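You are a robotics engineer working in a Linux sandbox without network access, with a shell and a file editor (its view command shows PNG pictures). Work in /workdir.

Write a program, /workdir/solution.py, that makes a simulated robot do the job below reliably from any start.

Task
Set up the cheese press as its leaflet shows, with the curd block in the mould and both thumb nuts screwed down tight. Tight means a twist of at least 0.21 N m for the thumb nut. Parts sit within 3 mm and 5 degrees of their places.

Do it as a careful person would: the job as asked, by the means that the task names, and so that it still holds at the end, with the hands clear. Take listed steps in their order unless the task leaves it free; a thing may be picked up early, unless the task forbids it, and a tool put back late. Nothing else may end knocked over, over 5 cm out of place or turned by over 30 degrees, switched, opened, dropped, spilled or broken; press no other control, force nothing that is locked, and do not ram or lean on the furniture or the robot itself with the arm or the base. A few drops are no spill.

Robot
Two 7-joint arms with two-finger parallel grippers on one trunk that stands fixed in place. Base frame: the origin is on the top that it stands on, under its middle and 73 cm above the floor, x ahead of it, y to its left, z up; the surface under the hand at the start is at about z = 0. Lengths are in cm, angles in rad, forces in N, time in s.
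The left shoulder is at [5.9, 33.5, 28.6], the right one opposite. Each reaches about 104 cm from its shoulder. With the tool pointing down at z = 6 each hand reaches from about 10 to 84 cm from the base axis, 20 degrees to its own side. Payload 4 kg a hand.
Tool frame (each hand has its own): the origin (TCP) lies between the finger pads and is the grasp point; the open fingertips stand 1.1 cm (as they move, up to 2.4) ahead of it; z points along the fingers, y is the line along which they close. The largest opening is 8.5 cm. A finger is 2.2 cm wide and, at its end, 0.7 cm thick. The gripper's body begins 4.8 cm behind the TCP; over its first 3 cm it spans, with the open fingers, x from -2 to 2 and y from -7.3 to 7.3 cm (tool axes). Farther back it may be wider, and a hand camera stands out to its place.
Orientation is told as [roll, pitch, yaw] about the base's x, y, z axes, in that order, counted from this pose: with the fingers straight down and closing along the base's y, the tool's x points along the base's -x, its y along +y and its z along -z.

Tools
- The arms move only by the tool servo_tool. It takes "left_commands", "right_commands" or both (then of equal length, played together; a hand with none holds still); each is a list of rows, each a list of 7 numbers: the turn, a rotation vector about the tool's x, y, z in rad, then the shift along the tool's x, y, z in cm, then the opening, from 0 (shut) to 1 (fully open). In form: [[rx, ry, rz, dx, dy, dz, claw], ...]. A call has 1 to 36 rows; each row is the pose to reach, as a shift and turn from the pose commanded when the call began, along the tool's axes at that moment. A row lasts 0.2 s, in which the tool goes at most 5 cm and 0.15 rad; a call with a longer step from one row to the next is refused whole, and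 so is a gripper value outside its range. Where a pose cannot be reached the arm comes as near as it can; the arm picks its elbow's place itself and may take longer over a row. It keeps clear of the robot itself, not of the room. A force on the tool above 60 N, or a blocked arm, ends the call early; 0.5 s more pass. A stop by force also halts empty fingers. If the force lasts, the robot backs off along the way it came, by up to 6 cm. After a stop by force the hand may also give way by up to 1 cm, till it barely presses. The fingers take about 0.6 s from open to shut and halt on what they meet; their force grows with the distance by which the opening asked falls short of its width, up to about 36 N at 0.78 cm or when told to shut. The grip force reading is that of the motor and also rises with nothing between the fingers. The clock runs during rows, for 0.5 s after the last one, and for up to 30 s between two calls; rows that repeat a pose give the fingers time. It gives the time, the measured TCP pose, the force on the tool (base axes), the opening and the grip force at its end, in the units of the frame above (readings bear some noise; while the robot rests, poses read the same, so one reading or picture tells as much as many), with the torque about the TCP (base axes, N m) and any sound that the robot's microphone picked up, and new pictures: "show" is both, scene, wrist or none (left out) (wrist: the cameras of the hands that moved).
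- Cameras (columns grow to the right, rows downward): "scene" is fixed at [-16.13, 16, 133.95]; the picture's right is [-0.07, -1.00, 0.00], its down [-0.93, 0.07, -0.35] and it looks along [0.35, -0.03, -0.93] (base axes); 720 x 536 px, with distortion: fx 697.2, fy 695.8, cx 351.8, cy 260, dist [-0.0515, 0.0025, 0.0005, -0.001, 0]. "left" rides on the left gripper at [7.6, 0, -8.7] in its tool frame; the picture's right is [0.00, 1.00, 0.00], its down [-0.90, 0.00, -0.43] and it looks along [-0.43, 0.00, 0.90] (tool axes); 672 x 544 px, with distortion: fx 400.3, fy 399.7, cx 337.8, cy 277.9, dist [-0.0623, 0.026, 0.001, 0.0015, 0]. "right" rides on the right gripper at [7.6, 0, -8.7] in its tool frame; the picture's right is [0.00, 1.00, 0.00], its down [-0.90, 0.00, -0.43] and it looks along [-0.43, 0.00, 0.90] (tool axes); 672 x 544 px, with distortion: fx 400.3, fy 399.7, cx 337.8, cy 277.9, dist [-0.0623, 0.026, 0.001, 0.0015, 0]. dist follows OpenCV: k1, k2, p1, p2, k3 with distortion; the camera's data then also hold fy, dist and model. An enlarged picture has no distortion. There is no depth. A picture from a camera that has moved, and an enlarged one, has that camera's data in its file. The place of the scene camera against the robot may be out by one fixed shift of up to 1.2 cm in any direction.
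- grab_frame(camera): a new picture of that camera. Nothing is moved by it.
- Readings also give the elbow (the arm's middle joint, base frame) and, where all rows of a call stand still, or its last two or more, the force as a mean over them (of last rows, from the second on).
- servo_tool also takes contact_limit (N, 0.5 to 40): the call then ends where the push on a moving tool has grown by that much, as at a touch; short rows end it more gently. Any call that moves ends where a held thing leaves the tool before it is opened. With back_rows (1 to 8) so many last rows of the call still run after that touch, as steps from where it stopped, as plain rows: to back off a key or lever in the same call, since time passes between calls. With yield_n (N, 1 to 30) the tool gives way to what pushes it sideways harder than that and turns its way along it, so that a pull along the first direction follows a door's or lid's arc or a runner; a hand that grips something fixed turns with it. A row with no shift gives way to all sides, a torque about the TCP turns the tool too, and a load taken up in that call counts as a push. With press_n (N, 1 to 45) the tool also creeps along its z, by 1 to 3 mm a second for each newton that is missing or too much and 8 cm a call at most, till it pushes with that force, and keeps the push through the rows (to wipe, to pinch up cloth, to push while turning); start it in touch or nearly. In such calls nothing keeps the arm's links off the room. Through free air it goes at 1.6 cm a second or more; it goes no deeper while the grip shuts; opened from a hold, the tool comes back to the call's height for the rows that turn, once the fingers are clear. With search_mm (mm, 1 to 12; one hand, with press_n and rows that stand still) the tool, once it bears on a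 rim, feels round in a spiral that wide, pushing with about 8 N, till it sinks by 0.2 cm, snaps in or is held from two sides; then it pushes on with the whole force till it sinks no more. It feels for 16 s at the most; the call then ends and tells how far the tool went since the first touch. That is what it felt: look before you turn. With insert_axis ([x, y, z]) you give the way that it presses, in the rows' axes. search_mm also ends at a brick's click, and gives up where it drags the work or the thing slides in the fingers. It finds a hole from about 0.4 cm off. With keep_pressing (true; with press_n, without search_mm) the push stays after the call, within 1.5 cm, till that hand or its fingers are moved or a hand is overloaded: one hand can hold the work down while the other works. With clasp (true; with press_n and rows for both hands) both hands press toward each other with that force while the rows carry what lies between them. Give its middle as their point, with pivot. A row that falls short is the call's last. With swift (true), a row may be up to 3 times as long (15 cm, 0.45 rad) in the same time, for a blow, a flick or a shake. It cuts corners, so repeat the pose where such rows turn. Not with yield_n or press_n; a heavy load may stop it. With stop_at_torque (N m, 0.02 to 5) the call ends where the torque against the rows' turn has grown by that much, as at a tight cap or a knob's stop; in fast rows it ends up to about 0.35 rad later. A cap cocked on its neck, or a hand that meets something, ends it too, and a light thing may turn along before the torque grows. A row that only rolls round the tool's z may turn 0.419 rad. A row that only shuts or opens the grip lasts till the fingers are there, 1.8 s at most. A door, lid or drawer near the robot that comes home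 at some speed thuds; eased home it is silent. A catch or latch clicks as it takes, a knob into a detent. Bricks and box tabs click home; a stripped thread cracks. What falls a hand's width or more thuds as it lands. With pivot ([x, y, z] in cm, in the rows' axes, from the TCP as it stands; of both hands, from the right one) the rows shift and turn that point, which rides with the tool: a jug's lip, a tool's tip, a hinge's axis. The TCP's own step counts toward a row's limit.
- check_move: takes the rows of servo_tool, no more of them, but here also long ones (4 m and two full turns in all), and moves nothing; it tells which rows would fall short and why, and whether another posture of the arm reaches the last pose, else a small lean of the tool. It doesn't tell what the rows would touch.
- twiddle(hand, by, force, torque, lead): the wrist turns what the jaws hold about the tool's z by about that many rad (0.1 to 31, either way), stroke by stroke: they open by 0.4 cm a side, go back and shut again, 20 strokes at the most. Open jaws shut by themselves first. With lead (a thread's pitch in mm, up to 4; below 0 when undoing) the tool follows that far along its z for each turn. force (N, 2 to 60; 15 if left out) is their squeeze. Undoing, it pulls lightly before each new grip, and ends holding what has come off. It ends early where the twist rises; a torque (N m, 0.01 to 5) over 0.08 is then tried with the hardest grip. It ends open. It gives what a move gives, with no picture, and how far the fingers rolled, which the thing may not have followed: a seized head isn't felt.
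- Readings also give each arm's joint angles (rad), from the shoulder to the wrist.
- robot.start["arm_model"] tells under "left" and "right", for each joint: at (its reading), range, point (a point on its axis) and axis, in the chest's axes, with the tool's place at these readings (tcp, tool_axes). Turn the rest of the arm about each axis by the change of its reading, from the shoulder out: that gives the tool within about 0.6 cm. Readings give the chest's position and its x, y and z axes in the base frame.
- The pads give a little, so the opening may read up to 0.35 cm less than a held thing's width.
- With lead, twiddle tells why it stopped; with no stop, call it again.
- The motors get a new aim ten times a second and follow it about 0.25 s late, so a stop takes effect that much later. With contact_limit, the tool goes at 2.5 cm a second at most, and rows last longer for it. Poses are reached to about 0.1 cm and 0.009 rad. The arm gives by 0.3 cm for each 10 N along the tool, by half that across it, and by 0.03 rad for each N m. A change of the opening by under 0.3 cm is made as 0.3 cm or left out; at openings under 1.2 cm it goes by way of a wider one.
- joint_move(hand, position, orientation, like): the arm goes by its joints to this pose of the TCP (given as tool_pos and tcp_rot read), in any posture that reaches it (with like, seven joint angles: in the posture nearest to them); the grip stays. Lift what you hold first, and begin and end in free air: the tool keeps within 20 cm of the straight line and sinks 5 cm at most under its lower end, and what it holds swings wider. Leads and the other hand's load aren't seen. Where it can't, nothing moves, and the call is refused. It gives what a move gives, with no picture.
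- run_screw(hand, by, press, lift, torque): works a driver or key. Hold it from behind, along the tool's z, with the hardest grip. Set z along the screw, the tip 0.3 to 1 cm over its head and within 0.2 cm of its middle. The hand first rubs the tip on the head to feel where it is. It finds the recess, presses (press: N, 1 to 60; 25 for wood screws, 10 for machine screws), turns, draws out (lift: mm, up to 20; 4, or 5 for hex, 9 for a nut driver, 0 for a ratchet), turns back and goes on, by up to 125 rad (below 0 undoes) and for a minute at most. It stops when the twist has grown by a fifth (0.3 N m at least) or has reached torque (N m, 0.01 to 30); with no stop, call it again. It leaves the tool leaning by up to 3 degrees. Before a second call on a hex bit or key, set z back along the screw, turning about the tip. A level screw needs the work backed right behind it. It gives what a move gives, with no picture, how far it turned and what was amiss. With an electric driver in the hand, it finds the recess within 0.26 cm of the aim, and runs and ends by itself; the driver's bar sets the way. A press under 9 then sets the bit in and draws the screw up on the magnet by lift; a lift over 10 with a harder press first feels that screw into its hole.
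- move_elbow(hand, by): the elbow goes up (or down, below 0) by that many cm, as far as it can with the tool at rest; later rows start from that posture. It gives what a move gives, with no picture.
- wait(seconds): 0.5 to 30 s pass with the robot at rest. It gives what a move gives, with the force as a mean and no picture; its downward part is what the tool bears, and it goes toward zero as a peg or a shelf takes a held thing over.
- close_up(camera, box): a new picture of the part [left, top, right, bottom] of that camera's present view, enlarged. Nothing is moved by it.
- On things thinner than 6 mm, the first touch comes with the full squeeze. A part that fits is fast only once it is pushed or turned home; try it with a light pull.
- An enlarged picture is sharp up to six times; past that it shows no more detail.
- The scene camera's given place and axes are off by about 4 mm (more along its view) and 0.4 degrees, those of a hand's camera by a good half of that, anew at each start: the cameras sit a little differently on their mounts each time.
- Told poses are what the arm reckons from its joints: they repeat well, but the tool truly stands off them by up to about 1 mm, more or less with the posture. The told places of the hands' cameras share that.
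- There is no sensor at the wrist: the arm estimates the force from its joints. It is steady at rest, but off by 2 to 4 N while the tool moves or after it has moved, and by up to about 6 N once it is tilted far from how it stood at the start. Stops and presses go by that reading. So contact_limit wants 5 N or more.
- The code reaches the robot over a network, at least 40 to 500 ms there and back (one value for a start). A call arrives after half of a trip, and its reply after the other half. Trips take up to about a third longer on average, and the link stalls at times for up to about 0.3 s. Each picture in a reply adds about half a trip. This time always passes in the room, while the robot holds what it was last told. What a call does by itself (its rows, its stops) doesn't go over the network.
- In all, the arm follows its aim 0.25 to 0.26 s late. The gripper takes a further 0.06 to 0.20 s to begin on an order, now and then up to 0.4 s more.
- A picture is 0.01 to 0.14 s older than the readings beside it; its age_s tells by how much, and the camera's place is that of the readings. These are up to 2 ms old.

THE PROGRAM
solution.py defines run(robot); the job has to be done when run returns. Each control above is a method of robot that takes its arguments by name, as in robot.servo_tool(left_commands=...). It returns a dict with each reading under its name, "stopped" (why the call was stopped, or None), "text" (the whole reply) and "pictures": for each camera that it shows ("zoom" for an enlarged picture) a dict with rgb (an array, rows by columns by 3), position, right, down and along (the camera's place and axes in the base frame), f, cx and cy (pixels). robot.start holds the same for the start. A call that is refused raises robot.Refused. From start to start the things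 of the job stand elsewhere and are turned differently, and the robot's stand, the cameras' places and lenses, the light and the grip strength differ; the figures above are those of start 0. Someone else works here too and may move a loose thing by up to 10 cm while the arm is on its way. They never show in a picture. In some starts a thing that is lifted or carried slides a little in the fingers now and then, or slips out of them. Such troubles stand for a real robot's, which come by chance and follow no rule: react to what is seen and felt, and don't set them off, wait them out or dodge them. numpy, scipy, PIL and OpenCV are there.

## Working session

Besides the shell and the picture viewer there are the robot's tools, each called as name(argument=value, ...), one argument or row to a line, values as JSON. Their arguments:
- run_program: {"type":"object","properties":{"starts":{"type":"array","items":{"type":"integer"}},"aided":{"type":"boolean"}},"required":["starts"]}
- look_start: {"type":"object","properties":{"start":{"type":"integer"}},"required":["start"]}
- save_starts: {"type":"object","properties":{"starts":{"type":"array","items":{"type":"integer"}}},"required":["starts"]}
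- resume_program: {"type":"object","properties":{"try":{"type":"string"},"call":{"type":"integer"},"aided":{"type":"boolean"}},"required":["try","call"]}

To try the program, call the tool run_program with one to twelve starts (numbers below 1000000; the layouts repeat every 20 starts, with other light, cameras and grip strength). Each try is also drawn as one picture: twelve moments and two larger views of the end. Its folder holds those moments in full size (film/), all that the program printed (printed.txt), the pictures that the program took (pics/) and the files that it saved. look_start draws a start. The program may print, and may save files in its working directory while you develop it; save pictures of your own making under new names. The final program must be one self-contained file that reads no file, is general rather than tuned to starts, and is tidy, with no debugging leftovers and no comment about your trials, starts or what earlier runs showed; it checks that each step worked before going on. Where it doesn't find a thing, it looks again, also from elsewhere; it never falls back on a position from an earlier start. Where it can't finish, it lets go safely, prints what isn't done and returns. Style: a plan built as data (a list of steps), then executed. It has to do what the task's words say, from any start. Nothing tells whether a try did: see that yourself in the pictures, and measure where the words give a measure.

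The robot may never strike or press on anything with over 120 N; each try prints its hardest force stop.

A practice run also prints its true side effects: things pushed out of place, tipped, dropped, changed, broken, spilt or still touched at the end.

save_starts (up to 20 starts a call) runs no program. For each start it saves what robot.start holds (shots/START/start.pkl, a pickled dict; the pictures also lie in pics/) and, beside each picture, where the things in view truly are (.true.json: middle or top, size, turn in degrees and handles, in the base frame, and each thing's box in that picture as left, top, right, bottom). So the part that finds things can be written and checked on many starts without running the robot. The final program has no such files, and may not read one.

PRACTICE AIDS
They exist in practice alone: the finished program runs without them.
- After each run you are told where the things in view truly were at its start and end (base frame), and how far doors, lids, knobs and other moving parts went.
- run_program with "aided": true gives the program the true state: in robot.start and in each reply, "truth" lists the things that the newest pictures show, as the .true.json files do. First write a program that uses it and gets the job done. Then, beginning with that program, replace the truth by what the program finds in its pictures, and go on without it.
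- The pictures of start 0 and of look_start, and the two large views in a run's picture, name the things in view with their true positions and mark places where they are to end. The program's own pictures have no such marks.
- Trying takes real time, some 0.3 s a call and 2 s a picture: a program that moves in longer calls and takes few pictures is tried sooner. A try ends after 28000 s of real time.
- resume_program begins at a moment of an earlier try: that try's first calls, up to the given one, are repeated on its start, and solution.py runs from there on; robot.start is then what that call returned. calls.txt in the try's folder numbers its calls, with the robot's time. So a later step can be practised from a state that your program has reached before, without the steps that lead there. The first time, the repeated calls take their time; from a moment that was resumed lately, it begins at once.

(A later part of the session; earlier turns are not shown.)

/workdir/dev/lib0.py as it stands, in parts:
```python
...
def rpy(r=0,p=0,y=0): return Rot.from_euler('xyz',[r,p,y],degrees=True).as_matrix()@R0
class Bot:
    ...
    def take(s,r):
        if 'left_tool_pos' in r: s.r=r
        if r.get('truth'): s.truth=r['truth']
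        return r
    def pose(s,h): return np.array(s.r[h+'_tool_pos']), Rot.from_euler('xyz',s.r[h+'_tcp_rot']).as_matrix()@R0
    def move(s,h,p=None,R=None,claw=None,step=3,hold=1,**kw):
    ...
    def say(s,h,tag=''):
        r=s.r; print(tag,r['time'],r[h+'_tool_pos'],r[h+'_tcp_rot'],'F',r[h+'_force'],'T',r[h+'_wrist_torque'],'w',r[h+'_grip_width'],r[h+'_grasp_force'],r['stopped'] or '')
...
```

run_program(
  starts=[0],
  aided=true,
)

```text
start 0: the program ran to its end; ended at 68 s after 51 calls; force stops 0; side effects: none; picture: runs/004_start0/film.png
truly, at the start (base frame, cm): whey dish middle [46.8, 36.3, 1.9], turned 77.0 degrees; draining stand middle [25.3, 31.6, 2.2], turned 148.0 degrees; cheese mould middle [45.5, -1.5, 3.8], turned -90.0 degrees; curd block middle [40.2, -13.9, 3.0], turned -169.0 degrees; mould lid middle [36.5, -1.5, 2.4], turned -90.0 degrees; pressing block middle [57.5, -15.8, 1.9], turned -104.0 degrees; cross bar middle [25.5, 14.0, 3.0], turned -90.0 degrees; spacer collar middle [13.6, -1.1, 0.6], turned 30.0 degrees; spacer collar middle [29.5, -6.5, 1.6], turned -90.0 degrees; thumb nut middle [17.3, -6.8, 0.8], turned 125.0 degrees; thumb nut middle [18.9, -13.8, 0.8], turned 45.0 degrees; cheese press leaflet middle [64.5, 14.0, 13.3], turned -90.0 degrees; cheese press base middle [40.5, 14.0, 10.3], turned -90.0 degrees; blue work board middle [37.0, 14.0, 1.1], turned -90.0 degrees; lid middle [66.5, 56.0, 16.7], turned -90.0 degrees; teal t-shirt middle [38.8, -31.1, 3.2], its own corners (two of the hem, then the upper outer ends) [[30.9, -31.5, 0.1], [38.1, -30.7, 0.1], [43.7, -40.9, 0.1], [33.3, -23.4, 0.1]], the middle of its top edge [47.2, -33.3, 0.5], 20% lying open
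truly, at the end (base frame, cm): whey dish middle [46.8, 36.3, 1.9], turned 77.0 degrees; draining stand middle [25.3, 31.6, 2.2], turned 148.0 degrees; cheese mould middle [45.5, -1.5, 3.8], turned -90.0 degrees; curd block middle [40.2, -13.9, 3.0], turned -169.0 degrees; mould lid middle [36.5, -1.5, 2.4], turned -90.0 degrees; pressing block middle [57.5, -15.8, 1.9], turned -104.0 degrees; cross bar middle [25.5, 14.0, 3.0], turned -90.0 degrees; spacer collar middle [13.6, -1.1, 0.6], turned 30.0 degrees; spacer collar middle [29.5, -6.5, 1.6], turned -90.0 degrees; thumb nut middle [17.3, -6.8, 0.8], turned 125.0 degrees; thumb nut middle [18.9, -13.8, 0.8], turned 45.0 degrees; cheese press base middle [40.5, 14.0, 10.3], turned -90.0 degrees; blue work board middle [37.0, 14.0, 1.1], turned -90.0 degrees; red napkin middle [36.5, 64.8, 1.7], its own corners [[34.4, 75.2, 0.1], [27.2, 63.5, 0.5], [35.6, 50.4, 2.6], [46.7, 70.4, 0.1]], 35% lying open; cheese press leaflet middle [64.5, 14.0, 13.3], turned -90.0 degrees; lid middle [66.5, 56.0, 16.7], turned -90.0 degrees
whey dish 9.0 [45.01, 36.27, 19.68] [0.0, 0.0, 0.0] F [-0.4, -1.7, -1.6] T [0.18, -0.07, -0.09] w 8.52 0.0 
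whey dish 11.8 [40.42, 29.82, 17.26] [0.0, -0.438, 0.784] F [0.5, -2.1, -1.2] T [0.33, 0.0, 0.12] w 8.52 0.1 
draining stand 18.1 [23.46, 31.62, 20.06] [0.0, 0.002, 0.0] F [0.7, -2.5, -1.3] T [0.31, -0.02, 0.04] w 8.52 0.0 
draining stand 21.1 [18.97, 25.15, 17.54] [-0.003, -0.435, 0.789] F [1.8, -2.3, -0.6] T [0.22, 0.18, 0.23] w 8.52 0.0 
cheese mould 27.8 [43.77, -1.49, 21.57] [-0.002, 0.002, 0.0] F [1.3, -0.5, -0.1] T [0.03, 0.2, 0.06] w 8.52 0.0 
cheese mould 29.9 [36.45, -1.54, 19.2] [0.003, -0.438, -0.002] F [2.0, 2.6, 1.2] T [-0.27, 0.38, -0.19] w 8.52 0.1 
curd block 32.1 [39.25, -13.9, 18.97] [-0.003, -0.002, -0.002] F [-0.7, 0.8, -0.9] T [-0.18, 0.04, 0.03] w 8.52 0.1 
curd block 34.5 [32.68, -13.92, 17.14] [0.0, -0.433, 0.002] F [1.4, 1.4, 0.9] T [-0.14, 0.4, -0.14] w 8.52 0.0 
mould lid 36.8 [36.5, -1.49, 16.58] [-0.004, -0.004, 0.003] F [-1.1, 0.0, -1.1] T [0.02, -0.13, 0.08] w 8.52 0.1 
mould lid 39.0 [30.45, -1.5, 15.29] [0.007, -0.433, -0.007] F [0.3, 0.5, -0.5] T [0.12, 0.15, -0.16] w 8.52 0.1 
pressing block 42.4 [57.58, -15.79, 16.15] [-0.002, -0.002, 0.0] F [0.1, 2.6, -1.5] T [-0.46, 0.24, -0.14] w 8.52 0.2 
pressing block 44.5 [51.41, -15.75, 14.76] [0.004, -0.438, 0.004] F [1.6, 1.5, 0.7] T [-0.24, 0.31, -0.06] w 8.52 0.0 
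spacer collar 47.3 [30.37, -6.42, 14.03] [-0.007, -0.002, -0.002] F [-0.3, 1.0, -2.0] T [-0.13, 0.1, -0.04] w 8.52 0.0 
spacer collar 49.7 [25.01, -6.48, 13.15] [0.001, -0.433, 0.0] F [0.4, 0.9, 0.8] T [-0.07, 0.15, -0.09] w 8.52 0.0 
thumb nut 51.7 [18.18, -6.78, 13.16] [0.005, -0.004, 0.0] F [0.2, 1.0, -1.9] T [-0.14, 0.18, -0.08] w 8.52 0.0 
thumb nut 54.1 [12.84, -6.77, 12.48] [-0.004, -0.429, -0.003] F [0.7, 1.9, 1.8] T [-0.28, 0.32, -0.19] w 8.52 0.0 
base 61.8 [37.56, 14.04, 30.83] [-0.002, 0.003, -0.004] F [-3.6, 2.3, -1.6] T [-0.31, -0.37, 0.01] w 8.52 0.1 
base 64.2 [27.6, 14.0, 26.54] [0.0, -0.527, 0.005] F [0.1, 2.7, -1.1] T [-0.29, -0.06, -0.33] w 8.52 0.1 
base 67.0 [34.12, 21.52, 28.52] [0.0, -0.347, -0.872] F [-2.4, 1.0, 0.2] T [-0.23, -0.13, -0.14] w 8.52 0.0
```

```bash
cd /workdir; cat > dev/mont.py <<'E'
import sys,glob
from PIL import Image, ImageDraw
def mont(files,out,cols=4,w=400,rot=False):
    ims=[Image.open(f).convert('RGB') for f in files]
    h=int(w*max(i.size[1]/i.size[0] for i in ims))
    M=Image.new('RGB',(cols*w,((len(ims)+cols-1)//cols)*h))
    for k,(i,f) in enumerate(zip(ims,files)):
        i=i.resize((w,int(w*i.size[1]/i.size[0])),Image.LANCZOS)
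        if rot: i=i.rotate(180)
        ImageDraw.Draw(i).text((3,3),f.split('/')[-1][:-4],fill=(255,0,0))
        M.paste(i,((k%cols)*w,(k//cols)*h))
    M.save(out)
if __name__=='__main__':
    mont(sys.argv[5:],sys.argv[1],int(sys.argv[2]),int(sys.argv[3]),sys.argv[4]=='r')
E
python3 dev/mont.py dev/a.png 5 380 r runs/004_start0/pics/*zoom.png; cat runs/004_start0/pics/*zoom.json | head -c 600
```

```text
{"position": [37.35, 36.34, 28.38], "right": [0.0001, 1.0, -0.0], "down": [0.9023, -0.0002, 0.4311], "along": [0.4311, -0.0001, -0.9023], "f": 1253.0, "cx": 338.9, "cy": 405.2, "age_s": 0.028}{"position": [32.87, 22.46, 21.93], "right": [-0.7057, 0.7085, -0.0005], "down": [0.4498, 0.4487, 0.7723], "along": [0.5474, 0.5447, -0.6353], "f": 1252.4, "cx": 338.9, "cy": 411.4, "age_s": 0.035}{"position": [15.86, 31.74, 28.77], "right": [0.0003, 1.0, -0.0001], "down": [0.9034, -0.0002, 0.4288], "along": [0.4288, -0.0003, -0.9034], "f": 1260.6, "cx": 343.7, "cy": 404.3, "age_s": 0.043}{"position": [11
```

View /workdir/dev/a.png

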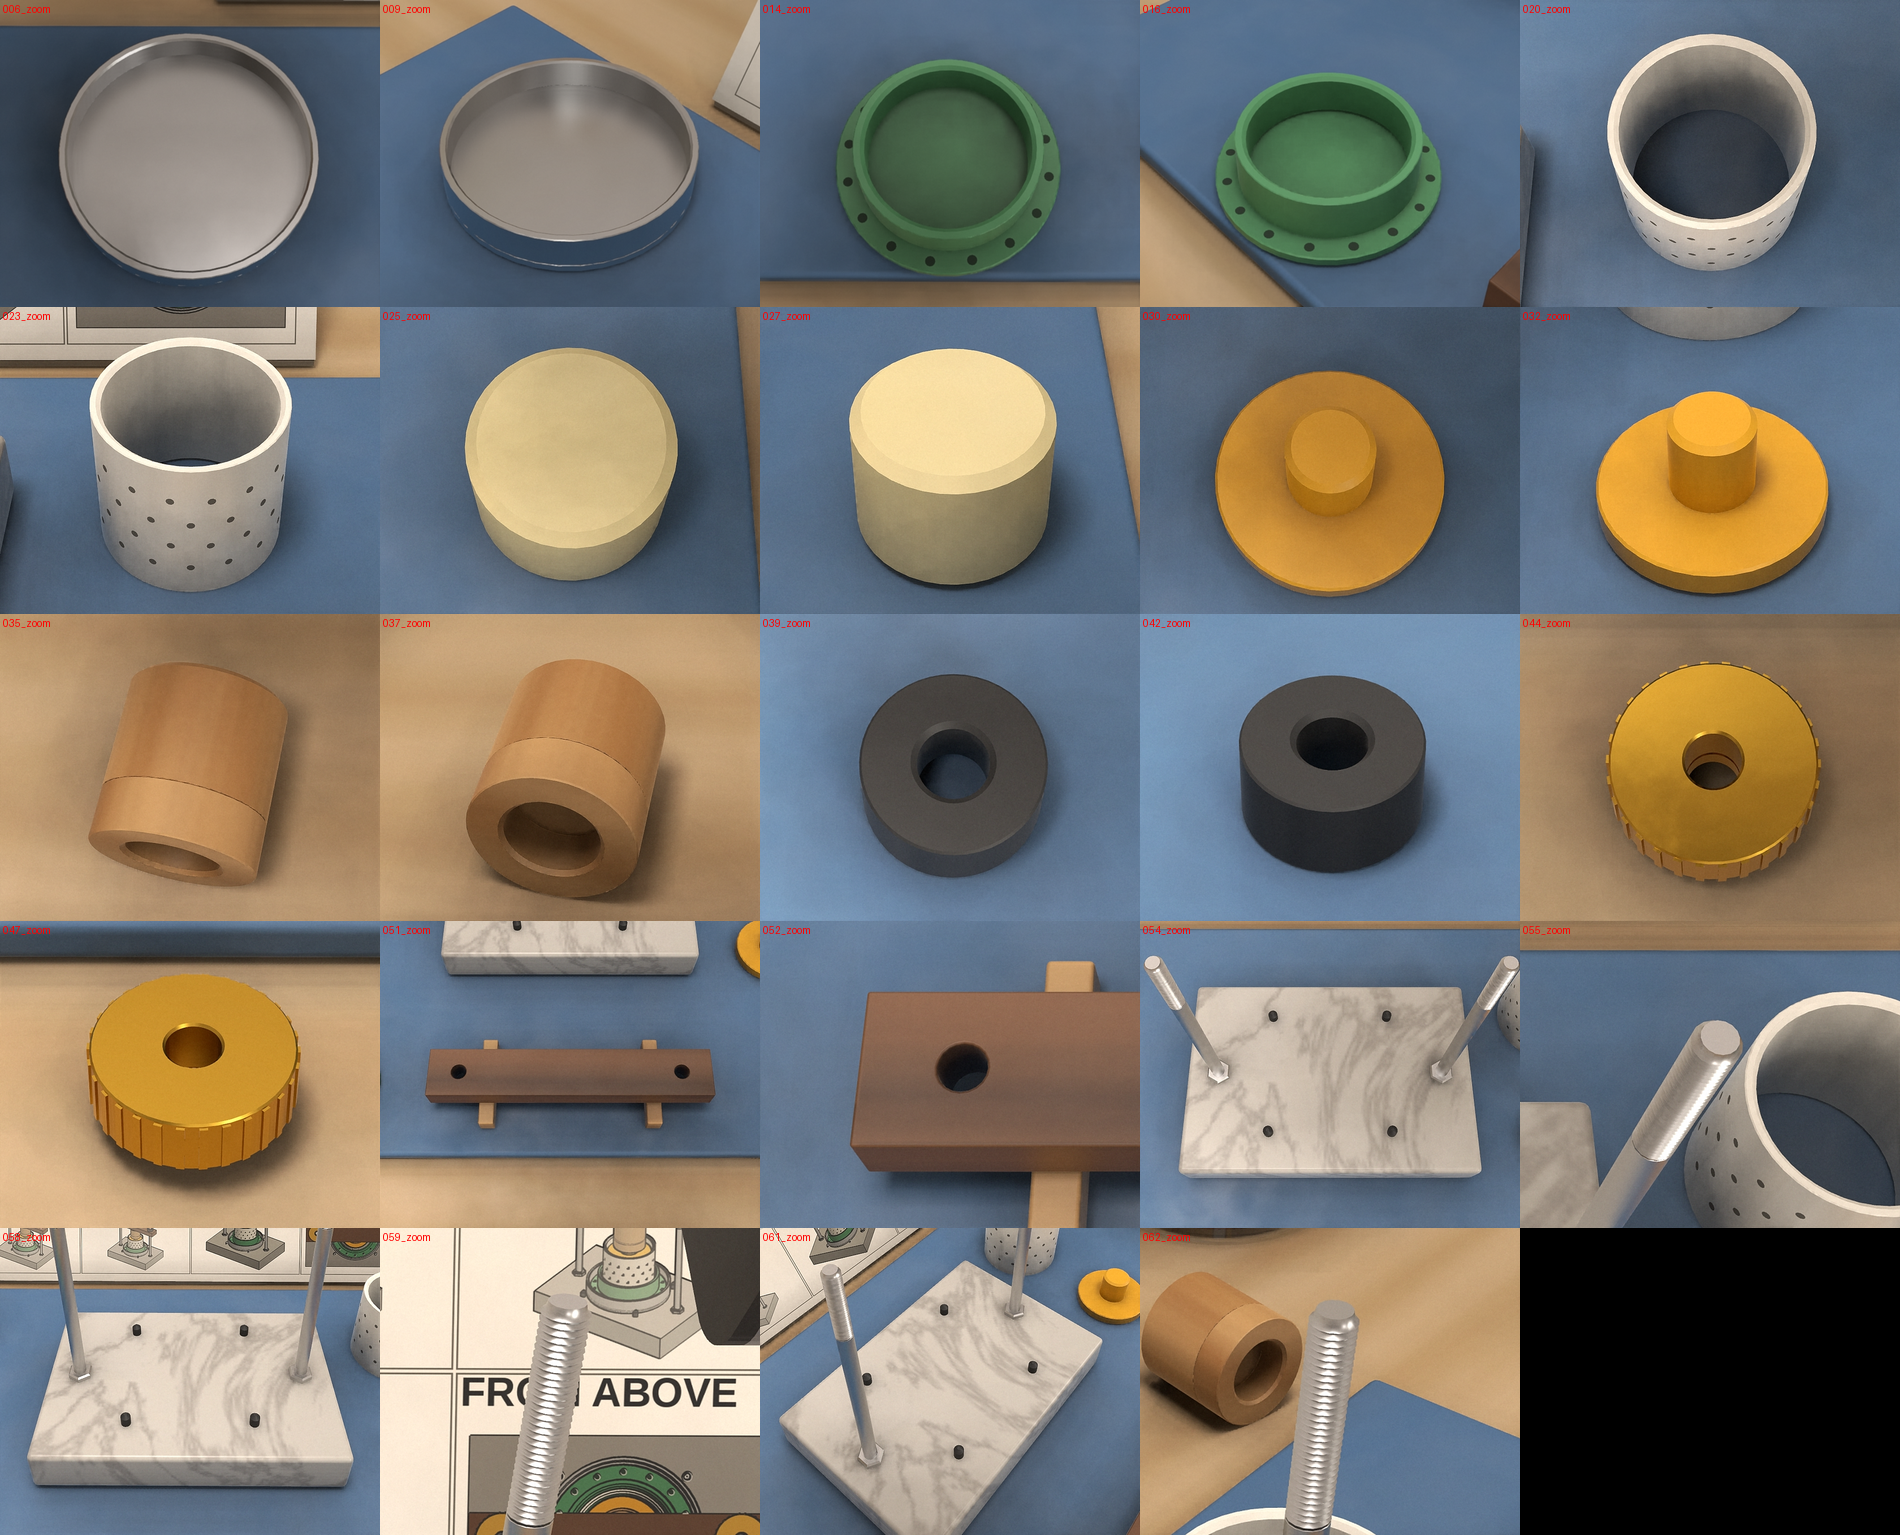

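```bash
cd /workdir; cat dev/lib0.py > solution.py; cat >> solution.py <<'E'
def tip(w): return 2.4-5.715+np.sqrt(5.715**2-(w/2-0.49)**2)
def run(robot):
    b=Bot(robot); T=b.truth
    def c(n,k=0): return np.array([t for t in T if t['name']==n][k]['centre'])
    def tr(n):
        print('    truth',[(t['name'],t['centre'],t['tilt']) for t in b.truth if t['name']==n])
    def down(h,z,step=0.1,lim=6,**kw):
        p,R=b.pose(h); b.move(h,[p[0],p[1],z],step=step,contact_limit=lim,hold=0,**kw); b.say(h,'  down')
    def up(h,z,**kw):
        p,R=b.pose(h); b.move(h,[p[0],p[1],z],**kw)
    def grip(h,w,**kw): b.move(h,claw=w/8.5,hold=3,**kw); b.say(h,'  grip')
    B=c('cheese press base')[:2]
    b.move('right',(35,-22,32))
    # fingertip reach
    b.move('left',(36,44,15),rpy())
    for w in (8.5,7,5,3,1,0):
        b.move('left',(36,44,1+tip(w)+0.8),rpy(),claw=w/8.5,hold=3,show='wrist'); b.say('left',f'free {w}')
        down('left',1+tip(w)-0.7,0.05); b.take(robot.wait(seconds=0.5)); b.say('left',' rest'); up('left',6)
    def pick(h,xy,ztip,w,yaw,wopen=None):
        R=rpy(0,0,yaw); z=ztip+tip(w)
        b.move(h,[*xy,26],R,claw=(wopen or min(8.5,w+1.6))/8.5)
        b.move(h,[*xy,z+7],R,hold=2,show='wrist')
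        b.move(h,[*xy,z],R,step=1.5); b.move(h,[*xy,z],R); b.say(h,'at')
        grip(h,0,show='wrist'); up(h,z+4,show='wrist'); b.say(h,'lifted')
        return z
    def place(h,xy,z,yaw,w,n,zhi=26):
        R=rpy(0,0,yaw); up(h,zhi); b.move(h,[*xy,zhi],R); b.move(h,[*xy,z+5],R,hold=2,show='wrist'); tr(n)
        b.move(h,[*xy,z+2.4],R); b.say(h,'over'); down(h,z-0.8,show='wrist'); tr(n)
        grip(h,w+1); up(h,zhi,show='wrist'); tr(n)
    z=pick('left',c('whey dish')[:2]+[-4.88,0],1.6,0.2,90,2.0)
    place('left',B+[-4.88,0],z+2.6,90,0.4,'whey dish')
    z=pick('left',c('draining stand')[:2],2.1,7.2,45)
    place('left',B,z+2.8,45,7.2,'draining stand')
    b.move('left',(30,45,30))
    z=pick('right',c('cheese mould')[:2],4.6,6.2,-90)
    place('right',B,z+3.4,-45,6.2,'cheese mould',28)
E
```

```text
(no output)
```

run_program(
  starts=[3],
  aided=true,
)

```text
start 3: the program ran to its end; ended at 149 s after 66 calls; force stops 0; side effects: press tray is still touched; picture: runs/005_start3/film.png
truly, at the start (base frame, cm): whey dish middle [44.5, 34.0, 1.9], turned -90.0 degrees; draining stand middle [27.5, 34.8, 2.2], turned -7.0 degrees; cheese mould middle [48.9, -2.6, 3.8], turned -27.0 degrees; curd block middle [36.1, -14.0, 3.0], turned 166.0 degrees; mould lid middle [37.4, -4.7, 2.4], turned 8.0 degrees; pressing block middle [53.2, -14.9, 3.0], turned -166.0 degrees; cross bar middle [25.5, 14.0, 3.0], turned -90.0 degrees; spacer collar middle [14.2, 5.8, 0.6], turned -81.0 degrees; spacer collar middle [13.1, -6.6, 0.6], turned -115.0 degrees; thumb nut middle [25.0, -7.4, 1.8], turned 94.0 degrees; thumb nut middle [17.3, -20.1, 0.8], turned -107.0 degrees; lid middle [66.5, -28.0, 16.7], turned -90.0 degrees; cheese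 press base middle [40.5, 14.0, 10.3], turned -90.0 degrees; teal t-shirt middle [38.8, -31.0, 3.2], its own corners (two of the hem, then the upper outer ends) [[30.9, -31.5, 0.1], [38.1, -30.7, 0.1], [43.7, -40.9, 0.1], [33.3, -23.4, 0.1]], the middle of its top edge [47.2, -33.3, 0.5], 20% lying open; blue work board middle [37.0, 14.0, 1.1], turned -90.0 degrees; cheese press leaflet middle [64.5, 14.0, 13.3], turned -90.0 degrees
truly, at the end (base frame, cm): whey dish middle [30.0, 45.0, 28.2], turned -91.0 degrees; draining stand middle [27.5, 34.8, 2.2], turned -7.0 degrees; cheese mould middle [40.4, 14.1, 6.8], turned 18.0 degrees; curd block middle [36.1, -14.0, 3.0], turned 166.0 degrees; mould lid middle [37.4, -4.7, 2.4], turned 8.0 degrees; pressing block middle [53.2, -14.9, 3.0], turned -166.0 degrees; cross bar middle [25.5, 14.0, 3.0], turned -90.0 degrees; spacer collar middle [14.2, 5.8, 0.6], turned -81.0 degrees; spacer collar middle [13.1, -6.6, 0.6], turned -115.0 degrees; thumb nut middle [25.0, -7.4, 1.8], turned 94.0 degrees; thumb nut middle [17.3, -20.1, 0.8], turned -107.0 degrees; cheese press base middle [40.5, 14.0, 10.3], turned -90.0 degrees; blue work board middle [37.0, 14.0, 1.1], turned -90.0 degrees; cheese press leaflet middle [64.5, 14.0, 13.3], turned -90.0 degrees; red napkin middle [36.5, 64.8, 1.7], its own corners [[34.4, 75.2, 0.1], [27.1, 63.6, 0.5], [35.6, 50.4, 2.6], [46.7, 70.4, 0.1]], 35% lying open; lid middle [66.5, 56.0, 16.7], turned -90.0 degrees
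 [0.005, -0.005, 1.574] F [-0.7, -0.4, 0.2] T [0.06, -0.06, 0.08] w 0.44 25.6 
  down 81.4 [35.7, 14.0, 7.0] [0.004, -0.003, 1.574] F [-0.3, 0.0, 0.7] T [0.0, 0.0, 0.01] w 0.44 26.0 stopped in row 23 (left hand): the force on the tool changed by as much as was asked; the commanded pose now lies on the row's line, as far along as the tool got
    truth [('whey dish', [40.5, 14.0, 4.9], 0)]
  grip 83.5 [35.7, 14.0, 6.99] [0.004, -0.003, 1.574] F [-0.2, -0.4, 0.5] T [0.06, 0.01, 0.01] w 1.4 0.0 
    truth [('whey dish', [40.5, 14.0, 4.9], 0)]
at 94.7 [27.82, 34.83, 5.4] [0.007, 0.007, 0.785] F [-0.2, 0.2, -0.3] T [0.08, -0.18, 0.12] w 8.52 0.0 
  grip 96.8 [27.8, 34.82, 5.38] [0.005, 0.005, 0.784] F [-0.4, -0.1, -0.9] T [0.0, -0.04, 0.17] w 0.0 23.7 
lifted 97.9 [27.82, 34.83, 7.53] [0.005, 0.005, 0.784] F [0.9, 0.6, -0.7] T [-0.12, 0.01, 0.1] w 0.0 23.4 
    truth [('draining stand', [27.5, 34.8, 2.2], 0)]
over 106.1 [40.46, 14.01, 8.72] [0.002, -0.002, 0.786] F [-0.2, -1.3, 0.1] T [0.22, -0.07, 0.01] w 0.0 23.4 
  down 111.4 [40.56, 14.02, 6.79] [0.002, 0.005, 0.785] F [-1.3, 0.0, 0.5] T [0.02, -0.16, 0.08] w 0.0 19.1 stopped in row 23 (left hand): the force on the tool changed by as much as was asked; the commanded pose now lies on the row's line, as far along as the tool got
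    truth [('draining stand', [27.5, 34.8, 2.2], 0)]
  grip 113.7 [40.58, 14.03, 6.77] [0.002, 0.005, 0.785] F [-1.2, -0.2, -1.2] T [0.02, -0.21, 0.09] w 8.2 0.1 
    truth [('draining stand', [27.5, 34.8, 2.2], 0)]
at 127.5 [48.91, -2.63, 6.34] [-0.004, 0.003, -1.574] F [-0.1, 1.5, -0.4] T [-0.21, 0.04, 0.07] w 7.8 0.1 
  grip 129.2 [48.93, -2.63, 6.38] [-0.004, 0.003, -1.574] F [-0.2, 1.8, -0.8] T [-0.24, 0.06, 0.04] w 6.16 28.9 
lifted 130.5 [48.95, -2.64, 10.36] [-0.004, 0.003, -1.574] F [-0.8, 1.3, -1.8] T [-0.22, -0.14, -0.15] w 6.16 28.2 
    truth [('cheese mould', [40.5, 14.0, 12.2], 0)]
over 138.1 [40.52, 14.0, 12.24] [-0.002, 0.005, -0.791] F [-0.7, 1.3, -1.5] T [-0.32, -0.12, -0.11] w 6.16 28.5 
  down 145.2 [40.47, 14.03, 9.37] [-0.003, 0.005, -0.789] F [-0.2, 2.3, 0.8] T [-0.3, -0.1, 0.0] w 6.16 29.0 stopped in row 32 (right hand): the force on the tool changed by as much as was asked; the commanded pose now lies on the row's line, as far along as the tool got
    truth [('cheese mould', [40.4, 14.1, 6.8], 0)]
  grip 147.1 [40.47, 14.03, 9.37] [-0.003, 0.005, -0.789] F [-0.2, 2.4, 0.4] T [-0.3, -0.08, -0.03] w 7.28 0.0 
    truth [('cheese mould', [40.4, 14.1, 6.8], 0)]
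```

```bash
cd /workdir; head -28 runs/005_start3/printed.txt | cut -c1-130
```

```text
free 8.5 7.1 [35.97, 44.01, 2.84] [0.0, 0.0, 0.002] F [-1.3, 0.2, 1.3] T [0.1, -0.18, 0.1] w 8.52 0.0 
  down 12.1 [36.02, 44.03, 2.07] [-0.004, -0.002, 0.003] F [0.6, -0.1, 2.8] T [-0.02, -0.18, 0.22] w 8.52 0.1 stopped in row 21 (l
 rest 13.3 [36.02, 44.03, 2.08] [-0.002, -0.002, 0.003] F [1.0, -0.2, 2.8] T [0.0, -0.19, 0.24] w 8.52 0.3 
free 7 16.0 [36.01, 43.97, 3.29] [0.0, 0.0, -0.007] F [-0.7, 0.5, -0.5] T [0.1, -0.17, 0.12] w 7.05 0.0 
  down 20.6 [36.01, 43.97, 2.62] [-0.002, 0.0, -0.007] F [0.6, 0.5, 1.7] T [0.01, 0.01, 0.06] w 7.05 0.7 stopped in row 19 (left h
 rest 21.7 [36.01, 43.97, 2.62] [0.0, 0.0, -0.007] F [0.5, 0.1, 1.5] T [0.04, 0.01, 0.05] w 7.05 0.6 
free 5 24.5 [35.94, 44.02, 3.85] [0.002, -0.002, 0.002] F [-1.4, 0.0, -0.7] T [0.18, -0.41, 0.13] w 5.04 0.0 
  down 29.3 [35.97, 44.06, 3.09] [0.0, 0.0, 0.002] F [-2.0, -0.8, 1.1] T [0.17, -0.37, 0.16] w 5.04 0.4 stopped in row 20 (left ha
 rest 30.4 [35.98, 44.06, 3.09] [0.002, -0.002, 0.002] F [-1.3, -0.6, 0.4] T [0.17, -0.38, 0.15] w 5.04 0.1 
free 3 32.9 [36.03, 43.95, 4.1] [-0.004, 0.005, 0.004] F [-1.4, -0.5, 0.4] T [0.11, -0.34, 0.15] w 3.04 0.0 
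  down 37.6 [36.02, 43.98, 3.38] [-0.004, 0.003, 0.004] F [-1.0, -1.0, 1.4] T [0.15, -0.2, 0.2] w 3.04 0.0 stopped in row 20 (left
 rest 38.7 [36.02, 43.98, 3.38] [-0.004, 0.005, 0.004] F [-1.3, -0.9, 1.4] T [0.14, -0.21, 0.21] w 3.04 0.1 
free 1 41.2 [36.0, 44.03, 4.23] [0.002, -0.003, -0.004] F [-0.7, 0.1, 0.5] T [0.14, -0.13, 0.2] w 1.04 0.0 
  down 46.0 [36.03, 44.05, 3.44] [0.002, -0.003, -0.002] F [0.3, -0.9, 2.1] T [0.32, -0.05, 0.15] w 1.04 0.0 stopped in row 20 (le
 rest 47.1 [36.02, 44.05, 3.44] [0.002, -0.003, -0.002] F [0.1, -1.1, 1.8] T [0.33, -0.06, 0.15] w 1.04 0.1 
free 0 49.6 [36.01, 44.01, 4.15] [-0.003, 0.003, -0.003] F [-2.5, -0.7, 0.1] T [0.3, -0.43, 0.06] w 0.0 21.3 
  down 54.4 [36.0, 43.99, 3.4] [-0.003, 0.003, -0.003] F [-1.4, -0.7, 1.5] T [0.3, -0.23, 0.09] w 0.0 21.4 stopped in row 20 (left
 rest 55.5 [36.01, 44.0, 3.4] [-0.003, 0.003, -0.003] F [-1.2, -0.5, 1.2] T [0.28, -0.23, 0.09] w 0.0 21.5 
at 65.1 [39.73, 33.99, 4.0] [0.005, -0.002, 1.573] F [-1.2, -0.5, 0.0] T [0.08, -0.21, -0.02] w 2.0 0.0 
  grip 67.0 [39.72, 33.99, 4.0] [0.005, -0.002, 1.573] F [-1.4, -0.3, -0.1] T [0.07, -0.24, -0.01] w 0.44 26.0 
lifted 68.3 [39.64, 33.96, 7.99] [0.007, -0.002, 1.572] F [-1.1, 0.1, -0.2] T [0.08, -0.19, 0.18] w 0.44 25.4 
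    truth [('whey dish', [40.3, 14.0, 9.5], 0)]
over 76.0 [35.61, 14.0, 8.96] [0.005, -0.005, 1.574] F [-0.7, -0.4, 0.2] T [0.06, -0.06, 0.08] w 0.44 25.6 
  down 81.4 [35.7, 14.0, 7.0] [0.004, -0.003, 1.574] F [-0.3, 0.0, 0.7] T [0.0, 0.0, 0.01] w 0.44 26.0 stopped in row 23 (left han
    truth [('whey dish', [40.5, 14.0, 4.9], 0)]
  grip 83.5 [35.7, 14.0, 6.99] [0.004, -0.003, 1.574] F [-0.2, -0.4, 0.5] T [0.06, 0.01, 0.01] w 1.4 0.0 
    truth [('whey dish', [40.5, 14.0, 4.9], 0)]
at 94.7 [27.82, 34.83, 5.4] [0.007, 0.007, 0.785] F [-0.2, 0.2, -0.3] T [0.08, -0.18, 0.12] w 8.52 0.0 
```

View /workdir/runs/005_start3/film.png

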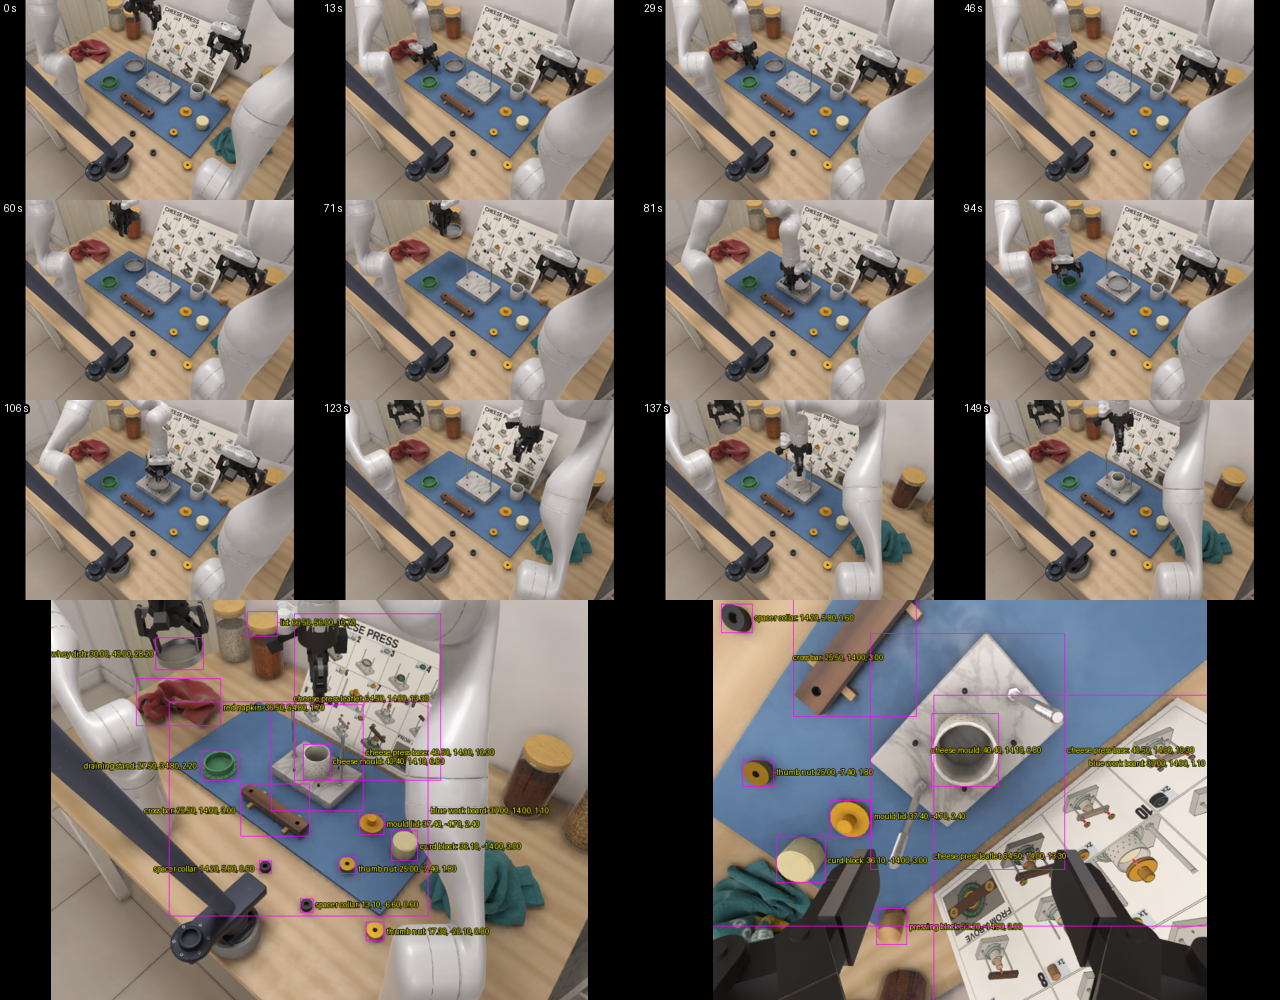

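```bash
cd /workdir; cat >> dev/lib0.py <<'E'
def tip(w): return 2.47-5.715+np.sqrt(5.715**2-(w/2-0.49)**2)
class Bot2(Bot):
    def tr(b,*n): print('    truth',[(t['name'],t['centre'],t['yaw'],t['tilt']) for t in b.truth if t['name'] in n])
    def down(b,h,z,step=0.1,lim=6,**kw):
        p,R=b.pose(h); r=b.move(h,[p[0],p[1],z],step=step,contact_limit=lim,hold=0,**kw); b.say(h,'  down'); return r
    def up(b,h,z,**kw):
        p,R=b.pose(h); b.move(h,[p[0],p[1],z],**kw)
    def grip(b,h,w,**kw): b.move(h,claw=w/8.5,hold=3,**kw); b.say(h,'  grip')
    def say(s,h,tag=''):
        r=s.r; print(tag,r['time'],r[h+'_tool_pos'],r[h+'_tcp_rot'],'F',r[h+'_force'],'T',r[h+'_wrist_torque'][2],'w',r[h+'_grip_width'],r[h+'_grasp_force'],(r['stopped'] or '')[:40])
    def pick(b,h,xy,ztip,w,yaw,wopen=None,squeeze=0):
        R=rpy(0,0,yaw); z=ztip+tip(w)
        b.move(h,[*xy,26],R,claw=(wopen or min(8.5,w+1.6))/8.5)
        b.move(h,[*xy,z+7],R,hold=2,show='wrist')
        b.move(h,[*xy,z],R,step=1.5); b.move(h,[*xy,z],R)
        b.grip(h,squeeze); b.up(h,z+4,show='wrist'); b.say(h,'lifted')
        return z
    def place(b,h,xy,z,yaw,w,n,zhi=28,over=2.4,deep=0.8):
        R=rpy(0,0,yaw); b.up(h,zhi); b.move(h,[*xy,zhi],R); b.move(h,[*xy,z+5],R,hold=2,show='wrist'); b.tr(n)
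        b.move(h,[*xy,z+over],R); b.down(h,z-deep,show='wrist'); b.tr(n)
        b.grip(h,w); b.up(h,zhi,show='both'); b.tr(n)
E
cat dev/lib0.py > solution.py; cat >> solution.py <<'E'
def run(robot):
    b=Bot2(robot); T=b.truth
    def c(n,k=0): return np.array([t for t in T if t['name']==n][k]['centre'])
    B=np.array([40.5,19])
    b.move('right',(35,-22,32))
    z=b.pick('left',c('whey dish')[:2]+[-4.85,0],1.6,0.4,90,2.0)
    b.place('left',B+[-4.85,0],z+3,90,1.4,'whey dish')
    z=b.pick('left',c('draining stand')[:2],2.1,7.2,60)
    b.place('left',B,z+3.2,45,8.0,'draining stand')
    b.move('left',(35,48,30))
    z=b.pick('right',c('cheese mould')[:2],4.6,6.2,-20)
    b.place('right',B,z+3.8,-45,7.2,'cheese mould')
    z=b.pick('right',c('curd block')[:2],3.9,5.2,-20,squeeze=4.9)
    b.place('right',B,z+6.5,-45,6.2,'curd block')
    z=b.pick('right',c('mould lid')[:2],2.5,2.0,-20)
    b.place('right',B,z+7.8,-45,2.8,'mould lid')
    z=b.pick('right',c('pressing block')[:2],3.0,3.8,-20)
    b.place('right',B,z+9.2,-45,4.8,'pressing block')
    z=b.pick('right',c('cross bar')[:2],2.3,3.2,-90)
    b.place('right',B,z+17.4,-90,3.2,'cross bar',zhi=30) if 0 else None
    R=rpy(0,0,-90); b.up('right',28); b.move('right',[*B,28],R,show='wrist'); b.tr('cross bar')
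    b.move('right',[*B,z+18.4],R,show='wrist'); b.tr('cross bar')
    b.down('right',z+16,0.1,show='wrist'); b.tr('cross bar')
    b.down('right',z+11,0.2,show='both'); b.tr('cross bar')
    b.grip('right',4.4); b.up('right',30,show='both'); b.tr('cross bar','pressing block','mould lid','curd block')
E
```

```text
(no output)
```

run_program(
  starts=[18],
  aided=true,
)

```text
start 18: the program crashed; ended at 16 s after 11 calls; force stops 0; side effects: none; picture: runs/006_start18/film.png
truly, at the start (base frame, cm): whey dish middle [47.3, 38.8, 1.9], turned 78.0 degrees; draining stand middle [30.5, 46.8, 2.2], turned -5.0 degrees; cheese mould middle [47.9, 3.8, 3.8], turned -69.0 degrees; curd block middle [53.0, -13.5, 3.0], turned -4.0 degrees; mould lid middle [37.1, 0.4, 2.4], turned -54.0 degrees; pressing block middle [46.2, -11.0, 3.0], turned -105.0 degrees; cross bar middle [25.5, 19.0, 3.0], turned -90.0 degrees; spacer collar middle [26.1, 6.1, 1.6], turned 35.0 degrees; spacer collar middle [29.5, -1.5, 1.6], turned -90.0 degrees; thumb nut middle [24.2, -1.0, 1.8], turned -90.0 degrees; thumb nut middle [19.3, -16.9, 0.8], turned 121.0 degrees; lid middle [66.5, 61.0, 16.7], turned -90.0 degrees; lid middle [66.5, -23.0, 16.7], turned -90.0 degrees; glass storage jar middle [66.5, 61.0, 8.2], turned -90.0 degrees; teal t-shirt middle [38.8, -26.1, 3.2], its own corners (two of the hem, then the upper outer ends) [[30.9, -26.5, 0.1], [38.1, -25.7, 0.1], [43.7, -35.9, 0.1], [33.3, -18.4, 0.1]], the middle of its top edge [47.2, -28.3, 0.5], 20% lying open; glass storage jar middle [66.5, -23.0, 8.2], turned -90.0 degrees
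truly, at the end (base frame, cm): whey dish middle [47.3, 38.8, 1.9], turned 78.0 degrees; draining stand middle [30.5, 46.8, 2.2], turned -5.0 degrees; cheese mould middle [47.9, 3.8, 3.8], turned -69.0 degrees; curd block middle [53.0, -13.5, 3.0], turned -4.0 degrees; mould lid middle [37.1, 0.4, 2.4], turned -54.0 degrees; pressing block middle [46.2, -11.0, 3.0], turned -106.0 degrees; cross bar middle [25.5, 19.0, 3.0], turned -90.0 degrees; spacer collar middle [26.1, 6.1, 1.6], turned 35.0 degrees; spacer collar middle [29.5, -1.5, 1.6], turned -90.0 degrees; thumb nut middle [24.2, -1.0, 1.8], turned -90.0 degrees; thumb nut middle [19.3, -16.9, 0.8], turned 121.0 degrees; cheese press base middle [40.5, 19.0, 10.3], turned -90.0 degrees; blue work board middle [37.0, 19.0, 1.1], turned -90.0 degrees; teal t-shirt middle [38.8, -26.1, 3.2], its own corners (two of the hem, then the upper outer ends) [[30.9, -26.5, 0.1], [38.1, -25.7, 0.1], [43.7, -35.9, 0.1], [33.3, -18.4, 0.1]], the middle of its top edge [47.2, -28.3, 0.5], 20% lying open; cheese press leaflet middle [64.9, 18.7, 13.3], turned -91.0 degrees; lid middle [66.5, 61.0, 16.7], turned -90.0 degrees
  grip 10.5 [42.36, 39.35, 12.66] [-0.007, 0.007, 1.489] F [1.2, -1.4, -1.0] T -0.16 w 0.0 26.9 
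lifted 11.7 [42.73, 39.23, 8.76] [-0.026, 0.019, 1.489] F [0.1, -0.6, -0.2] T -0.24 w 0.0 26.9 
    truth [('whey dish', [47.3, 38.8, 1.9], 78.0, 0)]
Traceback (most recent call last):
  File "solution.py", line 61, in run
    b.place('left',B+[-4.85,0],z+3,90,1.4,'whey dish')
    ~~~~~~~^^^^^^^^^^^^^^^^^^^^^^^^^^^^^^^^^^^^^^^^^^^
  File "solution.py", line 53, in place
    b.move(h,[*xy,z+over],R); b.down(h,z-deep,show='wrist'); b.tr(n)
                              ~~~~~~^^^^^^^^^^^^^^^^^^^^^^^
  File "solution.py", line 38, in down
    p,R=b.pose(h); r=b.move(h,[p[0],p[1],z],step=step,contact_limit=lim,hold=0,**kw); b.say(h,'  down'); return r
                     ~~~~~~^^^^^^^^^^^^^^^^^^^^^^^^^^^^^^^^^^^^^^^^^^^^^^^^^^^^^^^^^
  File "solution.py", line 18, in move
    assert n+hold<=36,n
           ^^^^^^^^^^
AssertionError: 100
```

```bash
cd /workdir; cat runs/006_start18/calls.txt | tr '\n' ';'; ls runs/006_start18/film runs/006_start18/pics | tr '\n' ' '; python3 dev/mont.py dev/a.png 3 520 n runs/006_start18/film/0[2-7]*.png
```

```text
1 2.0 s servo_tool;2 5.2 s servo_tool;3 6.4 s servo_tool;4 8.1 s servo_tool;5 8.9 s servo_tool;6 10.5 s servo_tool;7 11.7 s servo_tool;8 13.2 s servo_tool;9 14.0 s servo_tool;10 14.9 s servo_tool;11 15.7 s servo_tool;runs/006_start18/film: 00_0s.png 01_0s.png 02_5s.png 03_5s.png 04_5s.png 05_10s.png 06_10s.png 07_16s.png 08_16s.png 09_16s.png 10_16s.png 11_16s.png  runs/006_start18/pics: 000_left.json 000_left.png 000_right.json 000_right.png 000_scene.json 000_scene.png 004_left.json 004_left.png 009_left.json 009_left.png 012_left.json 012_left.png 
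```

View /workdir/dev/a.png

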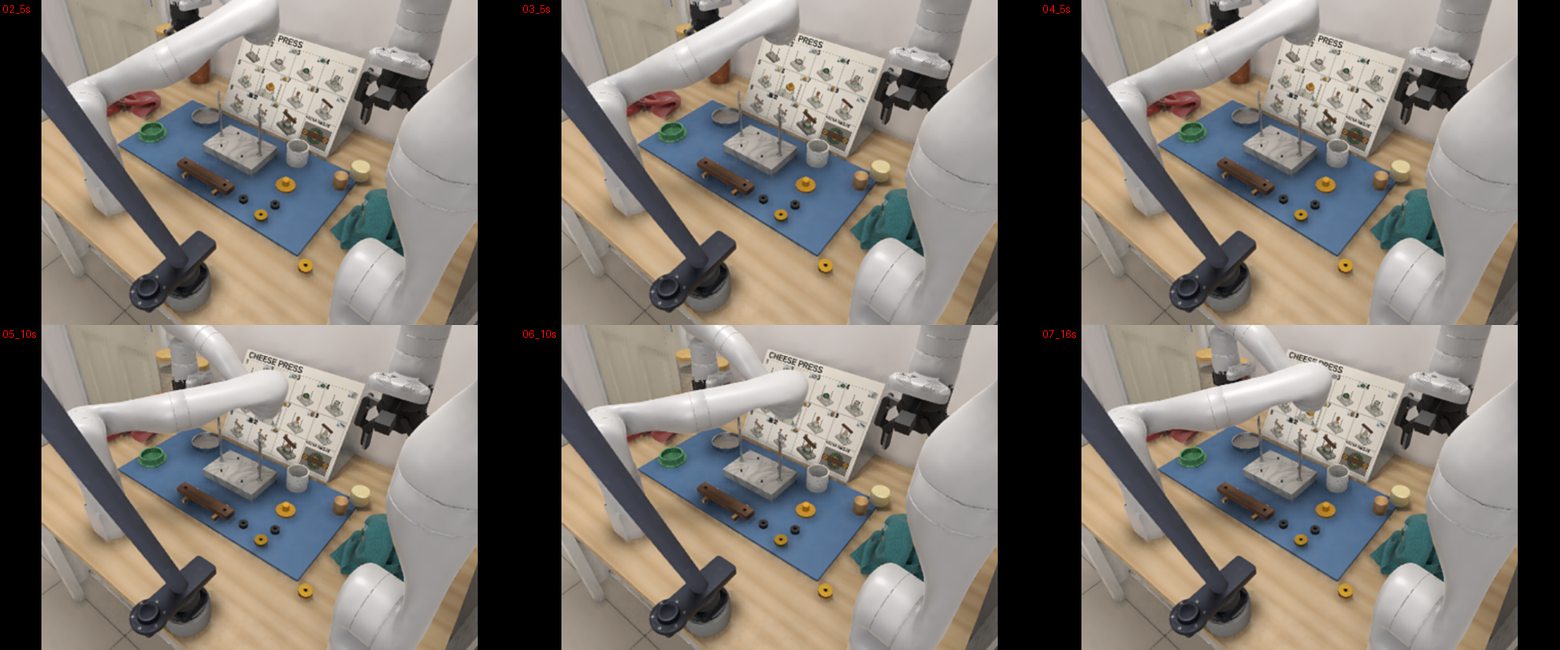

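```bash
cd /workdir; python3 -c "
import pickle
for s in range(20):
    p=pickle.load(open(f'shots/{s}/start.pkl','rb'))
    print(s,p['left_joint angles'],p['left_elbow'],p['right_joint angles'],p['right_elbow'])
"
```

```text
0 [-0.192, 0.346, -0.473, 1.627, 0.166, 1.21, 2.827] [19.59, 36.29, 68.31] [0.407, 0.185, -0.309, 1.464, 0.056, 1.503, 2.426] [13.21, -30.49, 69.99]
1 [1.995, -0.81, 1.213, 1.784, 0.752, 1.674, 2.314] [19.3, 60.0, 58.0] [0.766, 0.326, -0.021, 1.381, 0.007, 1.433, 2.354] [16.1, -24.0, 68.38]
2 [-0.545, 0.475, -1.159, 1.368, 0.435, 1.569, 2.571] [21.5, 43.49, 66.3] [0.166, 0.419, -0.532, 1.508, 0.218, 1.274, 2.417] [22.71, -30.79, 67.2]
3 [-0.246, 0.187, -0.686, 1.585, 0.12, 1.412, 2.69] [12.99, 35.49, 69.99] [0.023, 0.361, -0.654, 1.47, 0.222, 1.386, 2.456] [20.61, -33.31, 68.12]
4 [-0.443, 0.394, -0.89, 1.471, 0.309, 1.421, 2.684] [19.89, 40.5, 67.61] [0.007, 0.361, -0.66, 1.506, 0.223, 1.353, 2.459] [20.51, -33.6, 68.1]
5 [-0.297, 0.522, -0.909, 1.445, 0.414, 1.374, 2.513] [25.4, 39.81, 65.3] [0.007, 0.335, -0.644, 1.449, 0.201, 1.424, 2.487] [19.49, -33.59, 68.42]
6 [0.428, 0.382, 1.082, 1.511, -0.339, 1.45, -2.475] [21.11, 27.1, 67.42] [0.817, 0.368, 0.014, 1.408, -0.005, 1.365, 2.339] [16.7, -22.32, 67.79]
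7 [-0.087, 0.253, -0.574, 1.676, 0.143, 1.257, 2.627] [16.11, 34.49, 69.4] [-0.504, 0.534, -1.182, 1.403, 0.49, 1.524, 2.492] [23.89, -43.89, 65.12]
8 [-0.803, 0.635, -1.44, 1.676, 0.639, 1.408, 2.414] [22.19, 51.3, 62.81] [0.363, 0.169, -0.337, 1.491, 0.056, 1.491, 2.442] [12.63, -31.11, 70.11]
9 [0.3, 0.538, 0.918, 1.325, -0.419, 1.482, -2.557] [27.19, 27.2, 64.4] [0.752, 0.34, -0.044, 1.452, 0.016, 1.351, 2.347] [16.6, -23.79, 68.31]
10 [0.094, 0.291, 0.578, 1.527, -0.161, 1.37, -2.646] [18.4, 32.5, 68.81] [0.812, 0.384, -0.012, 1.405, 0.003, 1.354, 2.318] [17.19, -21.91, 67.6]
11 [-0.73, 0.506, -1.538, 1.681, 0.51, 1.459, 2.276] [20.0, 47.11, 65.68] [0.384, 0.387, -0.288, 1.255, 0.11, 1.513, 2.484] [20.8, -27.6, 67.59]
12 [-0.496, 0.4, -0.946, 1.482, 0.325, 1.424, 2.681] [19.59, 41.29, 67.51] [0.012, 0.356, -0.651, 1.492, 0.218, 1.367, 2.464] [20.31, -33.51, 68.1]
13 [-0.147, 0.321, 0.518, 1.588, -0.164, 1.274, -2.45] [19.4, 35.6, 68.41] [0.817, 0.368, -0.01, 1.215, 0.003, 1.559, 2.313] [16.82, -22.3, 67.81]
14 [-0.051, 0.333, -0.663, 1.578, 0.211, 1.304, 2.499] [19.4, 34.3, 68.5] [-0.176, 0.339, -0.798, 1.614, 0.251, 1.295, 2.477] [19.21, -36.1, 68.41]
15 [-0.284, 0.387, -0.686, 1.51, 0.25, 1.333, 2.717] [20.7, 38.0, 67.69] [0.358, 0.182, -0.351, 1.539, 0.063, 1.429, 2.429] [13.1, -30.99, 70.0]
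16 [0.531, 0.323, 1.21, 1.679, -0.307, 1.354, -2.412] [18.5, 26.81, 68.32] [0.702, 0.311, -0.077, 1.471, 0.023, 1.36, 2.361] [16.2, -25.11, 68.71]
17 [0.461, 0.161, 0.796, 1.566, -0.115, 1.463, -2.803] [12.7, 30.5, 70.0] [0.813, 0.349, 0.014, 1.318, -0.005, 1.475, 2.344] [16.29, -22.9, 68.11]
18 [0.124, 0.449, 0.627, 1.4, -0.262, 1.377, -2.637] [24.5, 31.43, 66.3] [0.159, 0.4, -0.555, 1.417, 0.211, 1.382, 2.424] [21.92, -31.09, 67.49]
19 [0.26, 0.424, -0.443, 1.443, 0.183, 1.316, 2.424] [22.61, 29.21, 67.1] [-0.634, 0.346, -1.3, 1.555, 0.333, 1.492, 2.466] [16.41, -41.91, 68.41]
```

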